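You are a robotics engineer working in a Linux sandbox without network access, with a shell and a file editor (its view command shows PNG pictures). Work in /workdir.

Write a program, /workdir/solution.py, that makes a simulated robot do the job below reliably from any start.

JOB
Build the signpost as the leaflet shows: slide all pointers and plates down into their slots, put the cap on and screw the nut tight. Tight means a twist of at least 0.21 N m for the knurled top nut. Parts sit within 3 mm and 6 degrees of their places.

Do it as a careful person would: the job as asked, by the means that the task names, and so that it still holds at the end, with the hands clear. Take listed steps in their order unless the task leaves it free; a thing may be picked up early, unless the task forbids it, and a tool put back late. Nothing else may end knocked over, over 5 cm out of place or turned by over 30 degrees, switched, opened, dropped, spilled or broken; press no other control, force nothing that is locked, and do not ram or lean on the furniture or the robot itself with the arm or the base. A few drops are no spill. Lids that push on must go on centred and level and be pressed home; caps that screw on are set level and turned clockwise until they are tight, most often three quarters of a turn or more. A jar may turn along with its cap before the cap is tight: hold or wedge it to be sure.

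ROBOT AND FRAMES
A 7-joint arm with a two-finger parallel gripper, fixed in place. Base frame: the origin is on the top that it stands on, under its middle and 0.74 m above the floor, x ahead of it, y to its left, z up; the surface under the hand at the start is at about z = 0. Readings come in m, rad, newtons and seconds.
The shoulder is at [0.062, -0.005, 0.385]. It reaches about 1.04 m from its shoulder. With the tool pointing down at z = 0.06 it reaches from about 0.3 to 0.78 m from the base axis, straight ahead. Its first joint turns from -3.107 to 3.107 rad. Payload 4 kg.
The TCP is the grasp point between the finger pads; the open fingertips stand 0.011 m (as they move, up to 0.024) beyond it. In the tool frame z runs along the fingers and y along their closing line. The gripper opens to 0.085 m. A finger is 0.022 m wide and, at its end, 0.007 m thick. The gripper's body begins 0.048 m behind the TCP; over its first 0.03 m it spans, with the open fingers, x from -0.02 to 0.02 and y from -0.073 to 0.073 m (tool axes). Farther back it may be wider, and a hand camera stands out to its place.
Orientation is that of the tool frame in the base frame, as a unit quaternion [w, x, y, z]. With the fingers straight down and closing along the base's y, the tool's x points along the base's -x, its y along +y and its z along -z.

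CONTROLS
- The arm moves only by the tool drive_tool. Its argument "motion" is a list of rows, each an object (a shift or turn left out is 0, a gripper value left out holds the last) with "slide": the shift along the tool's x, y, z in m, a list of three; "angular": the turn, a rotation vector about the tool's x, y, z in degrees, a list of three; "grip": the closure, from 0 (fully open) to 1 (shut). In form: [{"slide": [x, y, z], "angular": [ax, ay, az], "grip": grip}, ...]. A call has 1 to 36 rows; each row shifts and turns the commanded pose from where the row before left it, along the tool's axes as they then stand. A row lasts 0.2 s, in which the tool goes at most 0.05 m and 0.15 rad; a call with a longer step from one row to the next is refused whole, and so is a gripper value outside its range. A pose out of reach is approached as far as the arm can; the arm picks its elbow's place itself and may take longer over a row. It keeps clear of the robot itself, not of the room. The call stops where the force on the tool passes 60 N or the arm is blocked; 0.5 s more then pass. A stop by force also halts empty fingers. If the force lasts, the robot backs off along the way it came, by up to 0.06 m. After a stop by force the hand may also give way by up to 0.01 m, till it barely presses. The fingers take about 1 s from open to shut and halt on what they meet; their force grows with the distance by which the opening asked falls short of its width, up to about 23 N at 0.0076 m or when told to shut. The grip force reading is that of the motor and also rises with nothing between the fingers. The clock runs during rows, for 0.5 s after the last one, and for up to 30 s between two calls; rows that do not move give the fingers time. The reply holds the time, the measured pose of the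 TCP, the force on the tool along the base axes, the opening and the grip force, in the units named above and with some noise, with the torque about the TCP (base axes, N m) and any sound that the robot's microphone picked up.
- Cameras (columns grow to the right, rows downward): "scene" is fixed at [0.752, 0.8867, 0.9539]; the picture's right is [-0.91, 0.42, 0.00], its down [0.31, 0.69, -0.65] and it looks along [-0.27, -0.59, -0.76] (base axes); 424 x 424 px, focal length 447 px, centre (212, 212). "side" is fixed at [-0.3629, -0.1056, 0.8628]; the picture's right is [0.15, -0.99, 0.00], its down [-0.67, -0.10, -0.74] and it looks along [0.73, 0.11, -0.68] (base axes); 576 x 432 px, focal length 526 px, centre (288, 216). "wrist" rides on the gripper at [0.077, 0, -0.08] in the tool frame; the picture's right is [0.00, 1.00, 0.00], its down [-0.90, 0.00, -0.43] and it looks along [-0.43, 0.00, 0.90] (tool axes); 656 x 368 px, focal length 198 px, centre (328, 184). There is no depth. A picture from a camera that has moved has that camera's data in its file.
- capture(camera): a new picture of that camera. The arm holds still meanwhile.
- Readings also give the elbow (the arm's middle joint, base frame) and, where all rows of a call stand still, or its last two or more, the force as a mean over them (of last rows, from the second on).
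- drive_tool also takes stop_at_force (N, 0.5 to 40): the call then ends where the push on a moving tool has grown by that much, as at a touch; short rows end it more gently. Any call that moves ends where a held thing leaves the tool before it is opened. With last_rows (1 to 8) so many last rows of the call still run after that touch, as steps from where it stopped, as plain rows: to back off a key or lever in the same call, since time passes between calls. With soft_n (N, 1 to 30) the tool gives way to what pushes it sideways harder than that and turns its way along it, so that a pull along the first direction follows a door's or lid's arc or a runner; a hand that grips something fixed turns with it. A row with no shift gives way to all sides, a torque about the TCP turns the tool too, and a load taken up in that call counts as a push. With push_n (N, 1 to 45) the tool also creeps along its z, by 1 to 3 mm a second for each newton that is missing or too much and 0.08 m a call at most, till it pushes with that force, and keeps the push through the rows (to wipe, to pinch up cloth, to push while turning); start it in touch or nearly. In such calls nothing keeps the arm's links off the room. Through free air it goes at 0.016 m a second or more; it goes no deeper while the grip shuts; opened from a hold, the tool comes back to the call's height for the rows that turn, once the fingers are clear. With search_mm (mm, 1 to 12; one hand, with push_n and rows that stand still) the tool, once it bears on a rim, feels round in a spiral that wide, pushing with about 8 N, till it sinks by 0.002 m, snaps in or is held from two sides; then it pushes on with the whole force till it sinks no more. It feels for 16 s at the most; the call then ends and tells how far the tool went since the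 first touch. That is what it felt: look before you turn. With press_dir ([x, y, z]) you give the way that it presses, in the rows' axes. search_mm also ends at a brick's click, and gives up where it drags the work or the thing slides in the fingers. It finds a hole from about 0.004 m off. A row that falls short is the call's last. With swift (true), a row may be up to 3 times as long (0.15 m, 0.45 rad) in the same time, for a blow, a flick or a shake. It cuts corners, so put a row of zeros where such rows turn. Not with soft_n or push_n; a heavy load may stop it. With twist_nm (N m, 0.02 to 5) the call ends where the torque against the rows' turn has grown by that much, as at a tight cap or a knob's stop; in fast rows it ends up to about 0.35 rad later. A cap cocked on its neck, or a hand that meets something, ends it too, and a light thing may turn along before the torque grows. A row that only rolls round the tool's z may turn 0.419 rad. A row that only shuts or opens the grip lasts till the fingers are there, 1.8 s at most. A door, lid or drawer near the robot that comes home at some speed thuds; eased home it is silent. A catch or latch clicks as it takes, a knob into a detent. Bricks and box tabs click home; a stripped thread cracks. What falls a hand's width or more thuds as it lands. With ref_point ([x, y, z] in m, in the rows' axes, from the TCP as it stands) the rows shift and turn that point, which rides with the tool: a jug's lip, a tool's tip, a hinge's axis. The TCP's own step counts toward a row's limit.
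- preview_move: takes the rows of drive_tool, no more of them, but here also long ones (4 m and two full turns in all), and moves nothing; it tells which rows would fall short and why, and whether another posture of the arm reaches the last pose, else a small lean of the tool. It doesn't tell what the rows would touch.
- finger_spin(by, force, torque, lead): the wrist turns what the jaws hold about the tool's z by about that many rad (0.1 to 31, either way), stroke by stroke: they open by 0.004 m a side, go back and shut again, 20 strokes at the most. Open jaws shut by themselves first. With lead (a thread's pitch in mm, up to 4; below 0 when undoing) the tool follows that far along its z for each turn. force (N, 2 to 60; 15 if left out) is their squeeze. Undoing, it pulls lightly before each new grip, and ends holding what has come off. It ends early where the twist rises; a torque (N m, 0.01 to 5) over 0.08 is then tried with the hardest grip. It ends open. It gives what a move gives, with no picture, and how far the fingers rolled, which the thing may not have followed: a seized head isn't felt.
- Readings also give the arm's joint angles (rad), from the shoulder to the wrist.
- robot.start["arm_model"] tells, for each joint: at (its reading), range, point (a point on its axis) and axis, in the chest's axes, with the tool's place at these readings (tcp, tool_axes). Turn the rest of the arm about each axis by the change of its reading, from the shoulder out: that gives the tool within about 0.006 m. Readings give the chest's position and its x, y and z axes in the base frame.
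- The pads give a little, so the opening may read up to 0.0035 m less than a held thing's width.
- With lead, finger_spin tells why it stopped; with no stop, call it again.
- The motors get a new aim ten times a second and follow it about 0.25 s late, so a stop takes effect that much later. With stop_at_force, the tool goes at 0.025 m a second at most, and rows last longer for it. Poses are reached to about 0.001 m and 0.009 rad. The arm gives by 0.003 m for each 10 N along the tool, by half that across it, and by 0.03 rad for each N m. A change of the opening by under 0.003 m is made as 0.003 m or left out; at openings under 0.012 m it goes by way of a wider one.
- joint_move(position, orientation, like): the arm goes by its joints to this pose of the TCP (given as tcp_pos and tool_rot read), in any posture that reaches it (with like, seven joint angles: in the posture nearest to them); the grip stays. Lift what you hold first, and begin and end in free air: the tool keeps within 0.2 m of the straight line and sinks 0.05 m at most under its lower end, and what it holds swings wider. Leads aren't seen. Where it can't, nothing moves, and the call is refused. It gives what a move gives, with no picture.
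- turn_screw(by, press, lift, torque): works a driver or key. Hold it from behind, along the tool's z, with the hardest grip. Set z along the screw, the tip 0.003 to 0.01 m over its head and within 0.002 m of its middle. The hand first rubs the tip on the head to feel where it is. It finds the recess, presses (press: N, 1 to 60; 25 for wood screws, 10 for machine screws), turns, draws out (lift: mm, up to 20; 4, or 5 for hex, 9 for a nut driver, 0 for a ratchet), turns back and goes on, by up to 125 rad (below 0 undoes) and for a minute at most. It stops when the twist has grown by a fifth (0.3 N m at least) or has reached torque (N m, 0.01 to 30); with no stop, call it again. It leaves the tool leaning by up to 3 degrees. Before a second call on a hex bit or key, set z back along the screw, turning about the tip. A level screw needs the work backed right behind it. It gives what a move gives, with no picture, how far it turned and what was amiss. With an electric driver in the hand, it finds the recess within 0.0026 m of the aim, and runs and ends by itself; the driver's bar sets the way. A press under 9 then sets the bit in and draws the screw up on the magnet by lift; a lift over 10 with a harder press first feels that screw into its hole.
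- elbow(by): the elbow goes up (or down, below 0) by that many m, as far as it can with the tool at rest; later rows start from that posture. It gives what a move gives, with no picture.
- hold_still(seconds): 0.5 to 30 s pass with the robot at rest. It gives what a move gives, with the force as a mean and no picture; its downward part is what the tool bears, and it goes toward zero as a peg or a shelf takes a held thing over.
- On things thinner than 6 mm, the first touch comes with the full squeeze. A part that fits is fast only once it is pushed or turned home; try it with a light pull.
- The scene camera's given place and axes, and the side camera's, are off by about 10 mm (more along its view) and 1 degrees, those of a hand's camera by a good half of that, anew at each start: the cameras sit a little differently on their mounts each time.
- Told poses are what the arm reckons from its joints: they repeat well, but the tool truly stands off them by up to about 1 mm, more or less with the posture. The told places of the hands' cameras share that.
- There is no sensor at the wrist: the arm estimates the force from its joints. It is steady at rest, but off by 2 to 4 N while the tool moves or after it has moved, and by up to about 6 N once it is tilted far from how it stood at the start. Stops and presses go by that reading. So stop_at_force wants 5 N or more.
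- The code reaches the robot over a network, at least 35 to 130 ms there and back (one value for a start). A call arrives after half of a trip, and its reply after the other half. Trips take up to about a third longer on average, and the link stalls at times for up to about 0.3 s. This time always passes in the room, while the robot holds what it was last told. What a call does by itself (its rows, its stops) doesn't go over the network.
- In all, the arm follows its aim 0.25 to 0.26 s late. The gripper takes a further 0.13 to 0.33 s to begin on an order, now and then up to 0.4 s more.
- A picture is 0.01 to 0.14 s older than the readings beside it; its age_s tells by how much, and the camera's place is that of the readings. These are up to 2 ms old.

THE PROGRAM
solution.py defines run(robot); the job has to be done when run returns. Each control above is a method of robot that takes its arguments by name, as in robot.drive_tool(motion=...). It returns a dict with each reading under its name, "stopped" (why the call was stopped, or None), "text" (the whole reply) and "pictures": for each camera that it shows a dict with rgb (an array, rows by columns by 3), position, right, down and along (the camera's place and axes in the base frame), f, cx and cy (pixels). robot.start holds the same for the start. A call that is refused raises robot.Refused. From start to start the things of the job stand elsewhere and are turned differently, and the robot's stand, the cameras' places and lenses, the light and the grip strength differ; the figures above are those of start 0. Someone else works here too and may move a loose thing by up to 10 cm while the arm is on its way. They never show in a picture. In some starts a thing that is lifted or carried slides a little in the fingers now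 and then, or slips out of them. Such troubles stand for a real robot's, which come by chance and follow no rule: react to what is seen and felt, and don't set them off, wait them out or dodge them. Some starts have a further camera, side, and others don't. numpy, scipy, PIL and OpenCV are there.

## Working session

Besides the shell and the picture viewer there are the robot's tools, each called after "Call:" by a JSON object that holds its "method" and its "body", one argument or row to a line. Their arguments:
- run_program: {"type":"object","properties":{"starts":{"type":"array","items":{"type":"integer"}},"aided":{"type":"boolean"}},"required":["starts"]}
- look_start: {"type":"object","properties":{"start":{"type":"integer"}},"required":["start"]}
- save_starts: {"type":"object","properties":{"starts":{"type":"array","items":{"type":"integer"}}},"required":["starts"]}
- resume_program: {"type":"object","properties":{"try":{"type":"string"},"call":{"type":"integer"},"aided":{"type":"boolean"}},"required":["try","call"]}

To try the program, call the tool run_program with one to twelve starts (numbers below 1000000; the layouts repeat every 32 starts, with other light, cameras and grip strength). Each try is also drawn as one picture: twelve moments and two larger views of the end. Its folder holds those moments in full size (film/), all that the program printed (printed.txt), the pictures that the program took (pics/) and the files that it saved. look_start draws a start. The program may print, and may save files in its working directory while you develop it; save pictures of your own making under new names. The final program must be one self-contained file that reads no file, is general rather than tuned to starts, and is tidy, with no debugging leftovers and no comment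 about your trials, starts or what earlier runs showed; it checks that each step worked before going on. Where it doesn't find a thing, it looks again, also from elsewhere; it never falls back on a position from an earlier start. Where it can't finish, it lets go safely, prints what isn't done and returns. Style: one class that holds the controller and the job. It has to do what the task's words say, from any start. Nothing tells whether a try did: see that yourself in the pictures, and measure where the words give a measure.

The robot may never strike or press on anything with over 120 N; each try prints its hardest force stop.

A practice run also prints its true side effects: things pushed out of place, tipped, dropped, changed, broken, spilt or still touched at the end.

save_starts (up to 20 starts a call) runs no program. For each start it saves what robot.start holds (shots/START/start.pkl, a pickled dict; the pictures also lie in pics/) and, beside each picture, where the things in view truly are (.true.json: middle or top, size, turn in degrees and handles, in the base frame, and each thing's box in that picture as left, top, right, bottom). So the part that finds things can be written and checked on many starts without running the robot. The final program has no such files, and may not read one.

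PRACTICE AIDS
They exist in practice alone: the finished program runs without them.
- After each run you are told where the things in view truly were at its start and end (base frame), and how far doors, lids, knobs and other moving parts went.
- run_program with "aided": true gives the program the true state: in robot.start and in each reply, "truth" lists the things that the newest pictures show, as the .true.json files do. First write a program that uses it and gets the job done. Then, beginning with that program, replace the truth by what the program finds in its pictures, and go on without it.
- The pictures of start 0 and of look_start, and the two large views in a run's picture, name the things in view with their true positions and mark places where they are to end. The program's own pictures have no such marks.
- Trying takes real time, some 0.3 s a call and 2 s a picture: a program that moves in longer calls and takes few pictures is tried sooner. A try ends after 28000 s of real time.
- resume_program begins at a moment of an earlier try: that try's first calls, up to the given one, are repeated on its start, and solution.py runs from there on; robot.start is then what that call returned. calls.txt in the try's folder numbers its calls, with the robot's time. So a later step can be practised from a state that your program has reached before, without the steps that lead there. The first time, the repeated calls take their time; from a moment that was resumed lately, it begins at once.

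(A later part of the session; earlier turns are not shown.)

```bash
cd /workdir && wc -l src/*.py dev/*.py && cat src/a_geom.py src/b_things.py
```

```text
   135 src/a_geom.py
   219 src/b_things.py
   431 src/c_vision.py
   113 src/d_arm.py
   202 src/e_ctrl.py
   179 src/f_look.py
   276 src/g_job.py
    49 dev/base.py
    53 dev/calib0.py
    34 dev/calib1.py
    26 dev/debug.py
    31 dev/e1.py
    39 dev/e2.py
    17 dev/e3.py
    35 dev/e4.py
    35 dev/e5.py
    33 dev/e6.py
    34 dev/ev1.py
    13 dev/ev2.py
    32 dev/kin.py
    34 dev/lib.py
     6 dev/mkres.py
    53 dev/plan1.py
    11 dev/post0.py
    30 dev/post1.py
    17 dev/stand.py
    14 dev/t_kin.py
  2151 total
"""Build the signpost of the leaflet: six pointers, two plates, the cap and the nut."""
from itertools import product
from types import SimpleNamespace

import cv2
import numpy as np
from scipy.spatial import ConvexHull
from scipy.spatial.transform import Rotation

# ---------------------------------------------------------------- poses (4 x 4 matrices)

UP = np.array([0.0, 0.0, 1.0])


def shift(x=0.0, y=0.0, z=0.0):
    pose = np.eye(4)
    pose[:3, 3] = x, y, z
    return pose


def spin(vector):
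    """The turn by a rotation vector (rad)."""
    pose = np.eye(4)
    pose[:3, :3] = cv2.Rodrigues(np.asarray(vector, float))[0]
    return pose


def turn(axis, degrees):
    return spin(np.radians(degrees) * np.eye(3)['xyz'.index(axis)])


def nudge(step):
    """The pose of a small step: three shifts, then a rotation vector."""
    return shift(*step[:3]) @ spin(step[3:6])


def nudges(steps):
    poses = np.tile(np.eye(4), (len(steps), 1, 1))
    poses[:, :3, 3], poses[:, :3, :3] = steps[:, :3], Rotation.from_rotvec(steps[:, 3:]).as_matrix()
    return poses


def step_of(pose):
    return np.r_[pose[:3, 3], Rotation.from_matrix(pose[:3, :3]).as_rotvec()]


def inverse(pose):
    return np.linalg.inv(pose)


def apply(pose, points):
    return np.asarray(points, float) @ pose[:3, :3].T + pose[:3, 3]


def apply_each(poses, points):
    return points @ poses[:, :3, :3].transpose(0, 2, 1) + poses[:, None, :3, 3]


def unit(vectors):
    return vectors / np.maximum(np.linalg.norm(vectors, axis=-1, keepdims=True), 1e-12)


def frame(axes, place):
    """The pose with these three (rounded) axes at this place."""
    u, _, vt = np.linalg.svd(np.array(axes, float).T)
    pose = shift(*place)
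    pose[:3, :3] = u @ vt
    return pose


def heading(pose):
    """Where the pose's x axis points, in degrees about the vertical."""
    return np.degrees(np.arctan2(pose[1, 0], pose[0, 0]))


def angle_between(a, b):
    return np.degrees(np.arccos(np.clip(np.dot(a, b), -1, 1)))


# ---------------------------------------------------------------- shapes (unions of convex pieces)

def prism(outline, axis, low, high):
    """An outline drawn out along an axis (0, 1, 2); all in mm. Gives its corners and edges in m."""
    rings = [np.insert(np.array(outline, float), axis, level, axis=1) / 1000 for level in (low, high)]
    edges = [(a, b) for ring in rings for a, b in zip(ring, np.roll(ring, -1, axis=0))]
    return np.vstack(rings), edges + list(zip(*rings))


def block(x0, x1, y0, y1, z0, z1):
    return prism([(x0, y0), (x1, y0), (x1, y1), (x0, y1)], 2, z0, z1)


def lathe(profile, sides=16):
    """A convex body turned about z, from (radius, z) pairs in mm."""
    angles = np.arange(sides) * 2 * np.pi / sides
    rings = [np.c_[r * np.cos(angles), r * np.sin(angles), np.full(sides, z)] / 1000 for r, z in profile]
    return np.vstack(rings), []


def edge_points(edges, spacing, most):
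    """Points along edges, with the edges' directions."""
    points, along = [np.empty((0, 3))], [np.empty((0, 3))]
    for a, b in edges:
        count = int(np.clip(np.linalg.norm(b - a) / spacing, 1, most))
        points.append(a + np.outer((np.arange(count) + 1) / (count + 1), b - a))
        along.append(np.tile(unit(b - a), (count, 1)))
    return np.vstack(points), np.vstack(along)


def lattice(xs, ys, zs):
    return np.array([(x, y, z) for x in xs for y in ys for z in zs]) / 1000


def solid(*pieces, core=None, edges=None, spacing=0.003, most=14):
    """A shape: the corners and faces of its pieces, points on those edges that can show, and points inside."""
    hulls = [np.unique(ConvexHull(corners).equations.round(7), axis=0) for corners, _ in pieces]
    size = max(map(len, hulls))
    faces = np.array([np.vstack([h, np.tile(h[0], (size - len(h), 1))]) for h in hulls])
    points, along = edge_points(edges or [e for _, own in pieces for e in own], spacing, most)
    if edges is None:
        free = ((points @ faces[..., :3].transpose(0, 2, 1) + faces[:, None, :, 3]).max(2) < 1e-5).sum(0) < 2
        points, along = points[free], along[free]
    return SimpleNamespace(corners=[c for c, _ in pieces], faces=faces, points=points, along=along, core=core)


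def blocked(shape, pose, eye, points, reach):
    """Which sight lines from the eye to the points meet the shape, within that share of their length."""
    local = inverse(pose)
    eye = apply(local, eye)
    rate = (apply(local, points) - eye) @ shape.faces[..., :3].transpose(0, 2, 1)
    height = (shape.faces[..., :3] @ eye + shape.faces[..., 3])[:, None, :]
    at = -height / np.where(np.abs(rate) < 1e-12, 1e-12, rate)
    enter = np.where(rate <= -1e-12, at, 0).max(2)
    leave = np.where(rate > -1e-12, at, np.inf).min(2)
    return ((enter < leave) & (enter < reach)).any(0)


# ---------------------------------------------------------------- the things (sizes in mm)
# Post: z up from the table, x to its right, y to its back. Pointer and plate: the origin is the
# middle of the T's back, x leads away from the post, z is up. Cap and nut: z up from the underside.

POST_TOP = 0.226
STUD_TOP = 0.250
SLOT_AT = 0.0115                # from the post's axis to the back of a T that sits in the middle of its slot
SLOT_FLOOR = 0.050
SLOT_TURN = {'right': 0, 'left': 180, 'front': -90}


def post_shape():
    slotted = [(19, -19), (19, -2.55), (15.9, -2.55), (15.9, -7.5), (11.05, -7.5), (11.05, 7.5),
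               (15.9, 7.5), (15.9, 2.55), (19, 2.55), (19, 19)]
    lines = [(slotted, degrees, POST_TOP) for degrees in SLOT_TURN.values()]
    lines += [([(19, -19), (19, 19)], 90, POST_TOP)]
    lines += [([(48, -48), (48, 48)], degrees, 0.004) for degrees in (0, 90, 180, 270)]
    edges = []
    for line, degrees, level in lines:
        corners = apply(turn('z', degrees), [(x / 1000, y / 1000, level) for x, y in line])
        edges += list(zip(corners, corners[1:]))
    return solid(block(-19, 19, -19, 19, 0, POST_TOP * 1000), block(-26, 26, -26, 26, 0, 35),
                 lathe([(4.5, POST_TOP * 1000), (4.5, STUD_TOP * 1000)], 8), edges=edges, spacing=0.002)


POST = post_shape()
POINTER_PIECES = (block(0, 4, -7, 7, -27.5, 27.5),
                  prism([(4, -27.5), (180, -27.5), (205, 0), (180, 27.5), (4, 27.5)], 1, -2, 2))
POINTER = solid(*POINTER_PIECES, core=np.vstack([lattice(range(6, 176, 13), [0], (-22, -14, 14, 22)),
                                                 lattice(range(6, 200, 9), [0], [0])]))
PLATE_PIECES = block(0, 4, -7, 7, -41.2, 41.2), block(4, 8, -2, 2, -41.2, 41.2), block(8, 11, -32, 32, -41.2, 41.2)
PLATE = solid(*PLATE_PIECES, core=lattice([9.5], (-28, -20, 0, 20, 28), (-16, -3, 10, 23, 33, 39)))
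FINE = {'pointer': solid(*POINTER_PIECES, core=np.vstack([POINTER.core, lattice([2], (-5, 5), range(-24, 25, 6))]),
                         spacing=0.001, most=30),
        'plate': solid(*PLATE_PIECES, core=PLATE.core, spacing=0.001, most=20)}
CAP = solid(block(-22.5, 22.5, -22.5, 22.5, 0, 16), core=lattice((-18, -8, 8, 18), (-18, -8, 8, 18), (3, 13)))
NUT = solid(lathe([(15, 0), (15, 13), (12, 18), (8, 22.5), (3, 25)]), core=lattice((-9, 0, 9), (-9, 0, 9), (4, 13)))
RACK = solid(block(-95, 95, -72, 72, 0, 12),
             *[block(x - 8, x + 8, y + side - 3.5, y + side + 3.5, 12, 28)
               for x in (-55, 55) for y in (-54, 0, 54) for side in (-6.3, 6.3)],
             core=lattice(range(-87, 88, 29), range(-65, 66, 26), [12]), spacing=0.008)
STAND = solid(block(-78, 78, -28, 28, 0, 10), block(-78, 78, -15, -7, 10, 26), block(-78, 78, 7, 15, 10, 26),
              core=lattice(range(-72, 73, 18), (-23, -11, 11, 23), [10]))
LEAFLET = solid(prism([(-96, 0), (96, 0), (40, 265)], 0, -210, 210),
                core=np.vstack([lattice(range(-195, 196, 39), [z / 2 - 94], [z]) for z in (8, 70, 130, 200, 250)]))


def rest(middle, pose, give):
    """A way to lie on the table: the pose with the thing's middle over the origin, and how much that may vary
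    (up in mm, then about the table's x and y in degrees)."""
    return SimpleNamespace(pose=pose @ shift(*-np.array(middle) / 1000), middle=np.array(middle) / 1000,
                           sigma=np.r_[give[0] / 1000, np.radians(give[1:])])


# Per kind: its shape, its length and width from above (m), the heights where it shows, and its ways to lie.
KINDS = {
    'pointer': (POINTER, (0.2, 0.025), (0.012, 0.03, 0.048),
                [rest((102, 0, 0), shift(z=0.033), (7, 1.5, 4)),
                 rest((102, 0, 0), shift(z=0.01) @ turn('x', 90), (7, 10, 5))]),
    'plate': (PLATE, (0.06, 0.02), (0.01, 0.04, 0.06, 0.08),
              [rest((5.5, 0, 0), shift(z=0.049) @ turn('z', 90), (4, 2, 1)),
               rest((5.5, 0, 0), shift(z=0.008) @ turn('y', -90), (4, 8, 5)),
               rest((5.5, 0, 0), shift(z=0.008) @ turn('y', 90), (4, 5, 5))]),
    'cap': (CAP, (0.04, 0.04), (0.008, 0.016), [rest((0, 0, 8), shift(z=0.009), (3, 2, 2))]),
    'nut': (NUT, (0.025, 0.025), (0.012,), [rest((0, 0, 12), shift(z=0.013), (3, 0.1, 0.1))]),
    'rack': (RACK, (0.19, 0.144), (0.012,), [rest((0, 0, 0), np.eye(4), (0.1, 0.1, 0.1))]),
    'stand': (STAND, (0.156, 0.056), (0.01, 0.02), [rest((0, 0, 0), np.eye(4), (0.1, 0.1, 0.1))]),
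    'leaflet': (LEAFLET, (0.42, 0.17), (0.06, 0.12), [rest((0, 0, 0), np.eye(4), (0.1, 0.1, 0.1))])}
COLOUR_OF = {'snowflake plate': 'orange', 'house name plate': 'white', 'post cap': 'black', 'knurled top nut': 'yellow',
             'leaflet': 'white', 'first rack': 'walnut', 'second rack': 'walnut', 'plate stand': 'walnut'}
BENCH = np.array([0.65, 0.44])  # half the table's size; the post stands in its middle
ROBOT = solid(block(-105, 120, -145, 225, 60, 103), block(-85, -15, 145, 215, 0, 900), block(5, 115, -55, 55, 0, 440),
              lathe([(110, 0), (110, 60)]))
BENCH_TOP = solid(block(-650, 650, -440, 440, -1, 0))


def kind_of(name):
    return name.split()[-1]


def colour_of(name):
    return COLOUR_OF.get(name, name.split()[0])


# ---------------------------------------------------------------- the hand (tool frame)

def fingertip(opening):
    """How far the fingertips stand beyond the TCP."""
    return 0.024 - 0.057 + np.sqrt(0.057 ** 2 - (opening / 2 - 0.006) ** 2)


def hand_balls(opening):
    """The hand as balls (x, y, z, radius); the first PAD_BALLS of them are the finger pads."""
    gap, tip, share = opening / 2, fingertip(opening), opening / 0.085
    pads = [(x, gap + r, tip - back, r) for x in (-0.008, 0, 0.008)
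            for back, r in ((0.0035, 0.0035), (0.011, 0.006), (0.02, 0.006), (0.03, 0.006))]
    root, knee = np.array([gap + 0.008, tip - 0.044]), np.array([gap + 0.023, tip - 0.049])
    outer, inner = np.array([0.054 + 0.008 * share, -0.065 - 0.023 * share]), np.array([0.013, -0.078])
    links = [(x, *(a + (b - a) * s), 0.009) for a, b in ((knee, outer), (root, inner))
             for s in np.linspace(0, 1, 5) for x in (-0.009, 0.009)]
    side = np.array(pads + links + [(0, 0.02, -0.069, 0.021), (0, 0.024, -0.087, 0.02), (0.058, 0.028, -0.149, 0.022)])
    both = np.stack([side, side * [1, -1, 1, 1]], 1).reshape(-1, 4)
    return np.vstack([both, [(0, 0, -0.068, 0.021), (0, 0, -0.115, 0.041), (0, 0, -0.15, 0.042),
                             (-0.04, 0, -0.097, 0.02), (0.078, 0, -0.097, 0.02), (0.052, 0, -0.111, 0.011),
                             (0.058, 0, -0.149, 0.022)]])


PAD_BALLS = 24


def finger_outlines(opening):
    """Convex point sets that cover the fingers and the palm, as the hand's camera sees them."""
    gap, tip = opening / 2, fingertip(opening)
    pad = [(x, y, z) for x in (-0.012, 0.012) for y in (gap - 0.001, gap + 0.014) for z in (tip + 0.001, tip - 0.04)]
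    links = [(x, y, z) for x in (-0.02, 0.02) for y, z in ((gap - 0.001, tip - 0.039), (gap + 0.033, tip - 0.04),
                                                         (0.075, -0.08), (0, -0.08))]
    palm = [(x, y, z) for x in (-0.022, 0.022) for y in (0, 0.03) for z in (-0.046, -0.08)]
    return [np.array(part) * [1, side, 1] for part in (pad, links, palm) for side in (1, -1)]


def ball_grid(xs, ys, zs, radius):
    return np.insert(lattice(xs, ys, zs), 3, radius / 1000, axis=1)


# Boxes (mm) that hold each kind of thing, and balls that stand for it while it is carried.
BULK = {'post': [((-19, -19, 0), (19, 19, 226)), ((-4, -4, 226), (4, 4, 250)), ((-48, -48, 0), (48, 48, 12)),
                 ((-27, -27, 0), (27, 27, 36))],
        'pointer': [((0, -7, -27.5), (4, 7, 27.5)), ((4, -2, -27.5), (190, 2, 27.5)), ((190, -2, -15), (205, 2, 15))],
        'plate': [((0, -7, -41.2), (8, 7, 41.2)), ((8, -32, -41.2), (11, 32, 41.2))],
        'cap': [((-22.5, -22.5, 0), (22.5, 22.5, 16))],
        'nut': [((-14, -14, 0), (14, 14, 25))],
        'rack': [((-95, -72, 0), (95, 72, 12))] + [((x - 9, y - 10, 12), (x + 9, y + 10, 28))
                                                   for x in (-55, 55) for y in (-54, 0, 54)],
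        'stand': [((-78, -28, 0), (78, 28, 10)), ((-78, -15, 10), (78, 15, 26))],
        'leaflet': [((-220, z / 2 - 106, z), (220, 100, z + 68)) for z in (0, 68, 136, 204)]}
BALLS = {'pointer': np.vstack([ball_grid(range(4, 181, 16), [0], (-23.5, 0, 23.5), 4), ball_grid([201], [0], [0], 4)]),
         'plate': ball_grid([7], range(-28, 29, 14), (-37, -12, 12, 37), 4),
         'cap': ball_grid((-15, 0, 15), (-15, 0, 15), [8], 8),
         'nut': ball_grid([0], [0], [13], 13)}


# ---------------------------------------------------------------- the leaflet's steps

WORDS = {'green pointer': 'Village  30 min', 'brown pointer': 'Old Mill  20 min', 'red pointer': 'North Ridge  2 h',
         'pink pointer': 'Winter Trail  1 h', 'blue pointer': 'High Pass  3 h', 'yellow pointer': 'Lake Valley  45 min'}

STEPS = {'green pointer': ('right', 0), 'brown pointer': ('left', 0), 'red pointer': ('right', 1),
         'pink pointer': ('left', 1), 'blue pointer': ('right', 2), 'yellow pointer': ('left', 2),
         'snowflake plate': ('front', 0), 'house name plate': ('front', 1), 'post cap': None, 'knurled top nut': None}
UNDERSIDE = {'pointer': -0.0275, 'plate': -0.0412, 'cap': 0, 'nut': 0}
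CAP_SEAT = 0.216
NUT_SEAT = 0.232


def seat_of(name):
    """Where a part belongs, in the post's frame."""
    kind = kind_of(name)
    if STEPS[name] is None:
        return shift(z=CAP_SEAT if kind == 'cap' else NUT_SEAT)
    side, level = STEPS[name]
    return turn('z', SLOT_TURN[side]) @ shift(SLOT_AT, 0, SLOT_FLOOR - (2 * level + 1) * UNDERSIDE[kind])


def rise_of(name):
    """How far above its seat a part first meets the post."""
    top = {'cap': STUD_TOP - 0.010, 'nut': STUD_TOP}.get(kind_of(name), POST_TOP)
    return top - seat_of(name)[2, 3] - UNDERSIDE[kind_of(name)]


# ---------------------------------------------------------------- ways to hold the parts

def holds_of(kind):
    """Per hold: the tool's pose in the part's frame, the width held, the opening beforehand, a cost, how far the
    hand may stay higher for the table's sake, how the shutting fingers tip the part, and whether it suits the post."""
    rows = []

    def add(pose, width, gape, cost, spare=0.0, tip=0, fits=False):
        tipped = shift(z=UNDERSIDE[kind]) @ turn('x', tip) @ shift(z=-UNDERSIDE[kind])
        for flip in (0, 180):
            rows.append((pose @ turn('z', flip), width / 1000, gape / 1000, cost, spare / 1000, tipped,
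                         fits and (flip == 0 or kind in ('cap', 'nut'))))

    def at(x, z, lean):
        return shift(x / 1000, 0, z / 1000) @ turn('y', 180 + lean)

    def low_corner(width, lean):
        return 1000 * fingertip(width / 1000) * np.cos(np.radians(lean)) + 11 * abs(np.sin(np.radians(lean)))

    if kind == 'pointer':
        for x, lean in product((32, 42, 55, 72, 90, 125, 160), range(-70, 71, 10)):
            for z in (19, 25):
                add(at(x, z, lean), 4, 26, abs(lean) / 200 + (z - 19) / 15 + max(0, x - 100) / 200, fits=x <= 90)
            for tip in (-36, -26, -14, 14, 26, 36) if x in (32, 90, 160) else ():
                add(at(x, 25, lean), 4, min(20 + 1.8 * abs(tip), 85), 3 + abs(tip) / 10 + abs(lean) / 100, tip=tip)
        for side, x, lean, under in product((90, -90), range(55, 156, 20), range(-45, 46, 15), (4, 8)):
            add(turn('x', side) @ at(x, low_corner(55, lean) - under, lean), 55, 70,
                1 + abs(x - 95) / 60 + abs(lean) / 45 - under / 15, spare=under - 1.5)
    elif kind == 'plate':
        for lean, x, z in product(range(-90, 91, 10), (9.5, 15), (26, 33)):
            add(at(x, z, lean), 64, 76, abs(lean) / 200 + (x - 9.5) / 20 + (z - 26) / 20, fits=-30 < lean < 80)
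        for lean, z in product((40, 50, 60, 75, 90), (0, 20)):
            add(at(1.5 + low_corner(64, 90 - lean), z, lean), 64, 76, 1, spare=3, fits=lean < 70 and z > 0)
            add(at(7 - low_corner(14, 90 - lean), z, -lean), 14, 36, 1, spare=1)
    elif kind == 'cap':
        for side, lean in product((0, 90), range(-60, 61, 15)):
            add(turn('z', side) @ at(0.12 * lean, low_corner(45, lean) + 3, lean), 45, 62, abs(lean) / 45, fits=True)
    else:
        for side, lean in product(range(0, 180, 15), range(-60, 61, 15)):
            add(turn('z', side) @ at(0.2 * lean, low_corner(30, lean) + 1.5, lean), 30, 48, abs(lean) / 45, fits=lean == 0)
    return SimpleNamespace(**dict(zip(('grip', 'width', 'gape', 'cost', 'spare', 'tipped', 'fits'), map(np.array, zip(*rows)))))


HOLDS = {kind: holds_of(kind) for kind in UNDERSIDE}

# How a part can be set down on its own: upright, and a pointer also on its T.
STANCES = {kind: [shift(-0.1 * (kind == 'pointer'), 0, -below)] for kind, below in UNDERSIDE.items()}
STANCES['pointer'].append(turn('y', -90))
```

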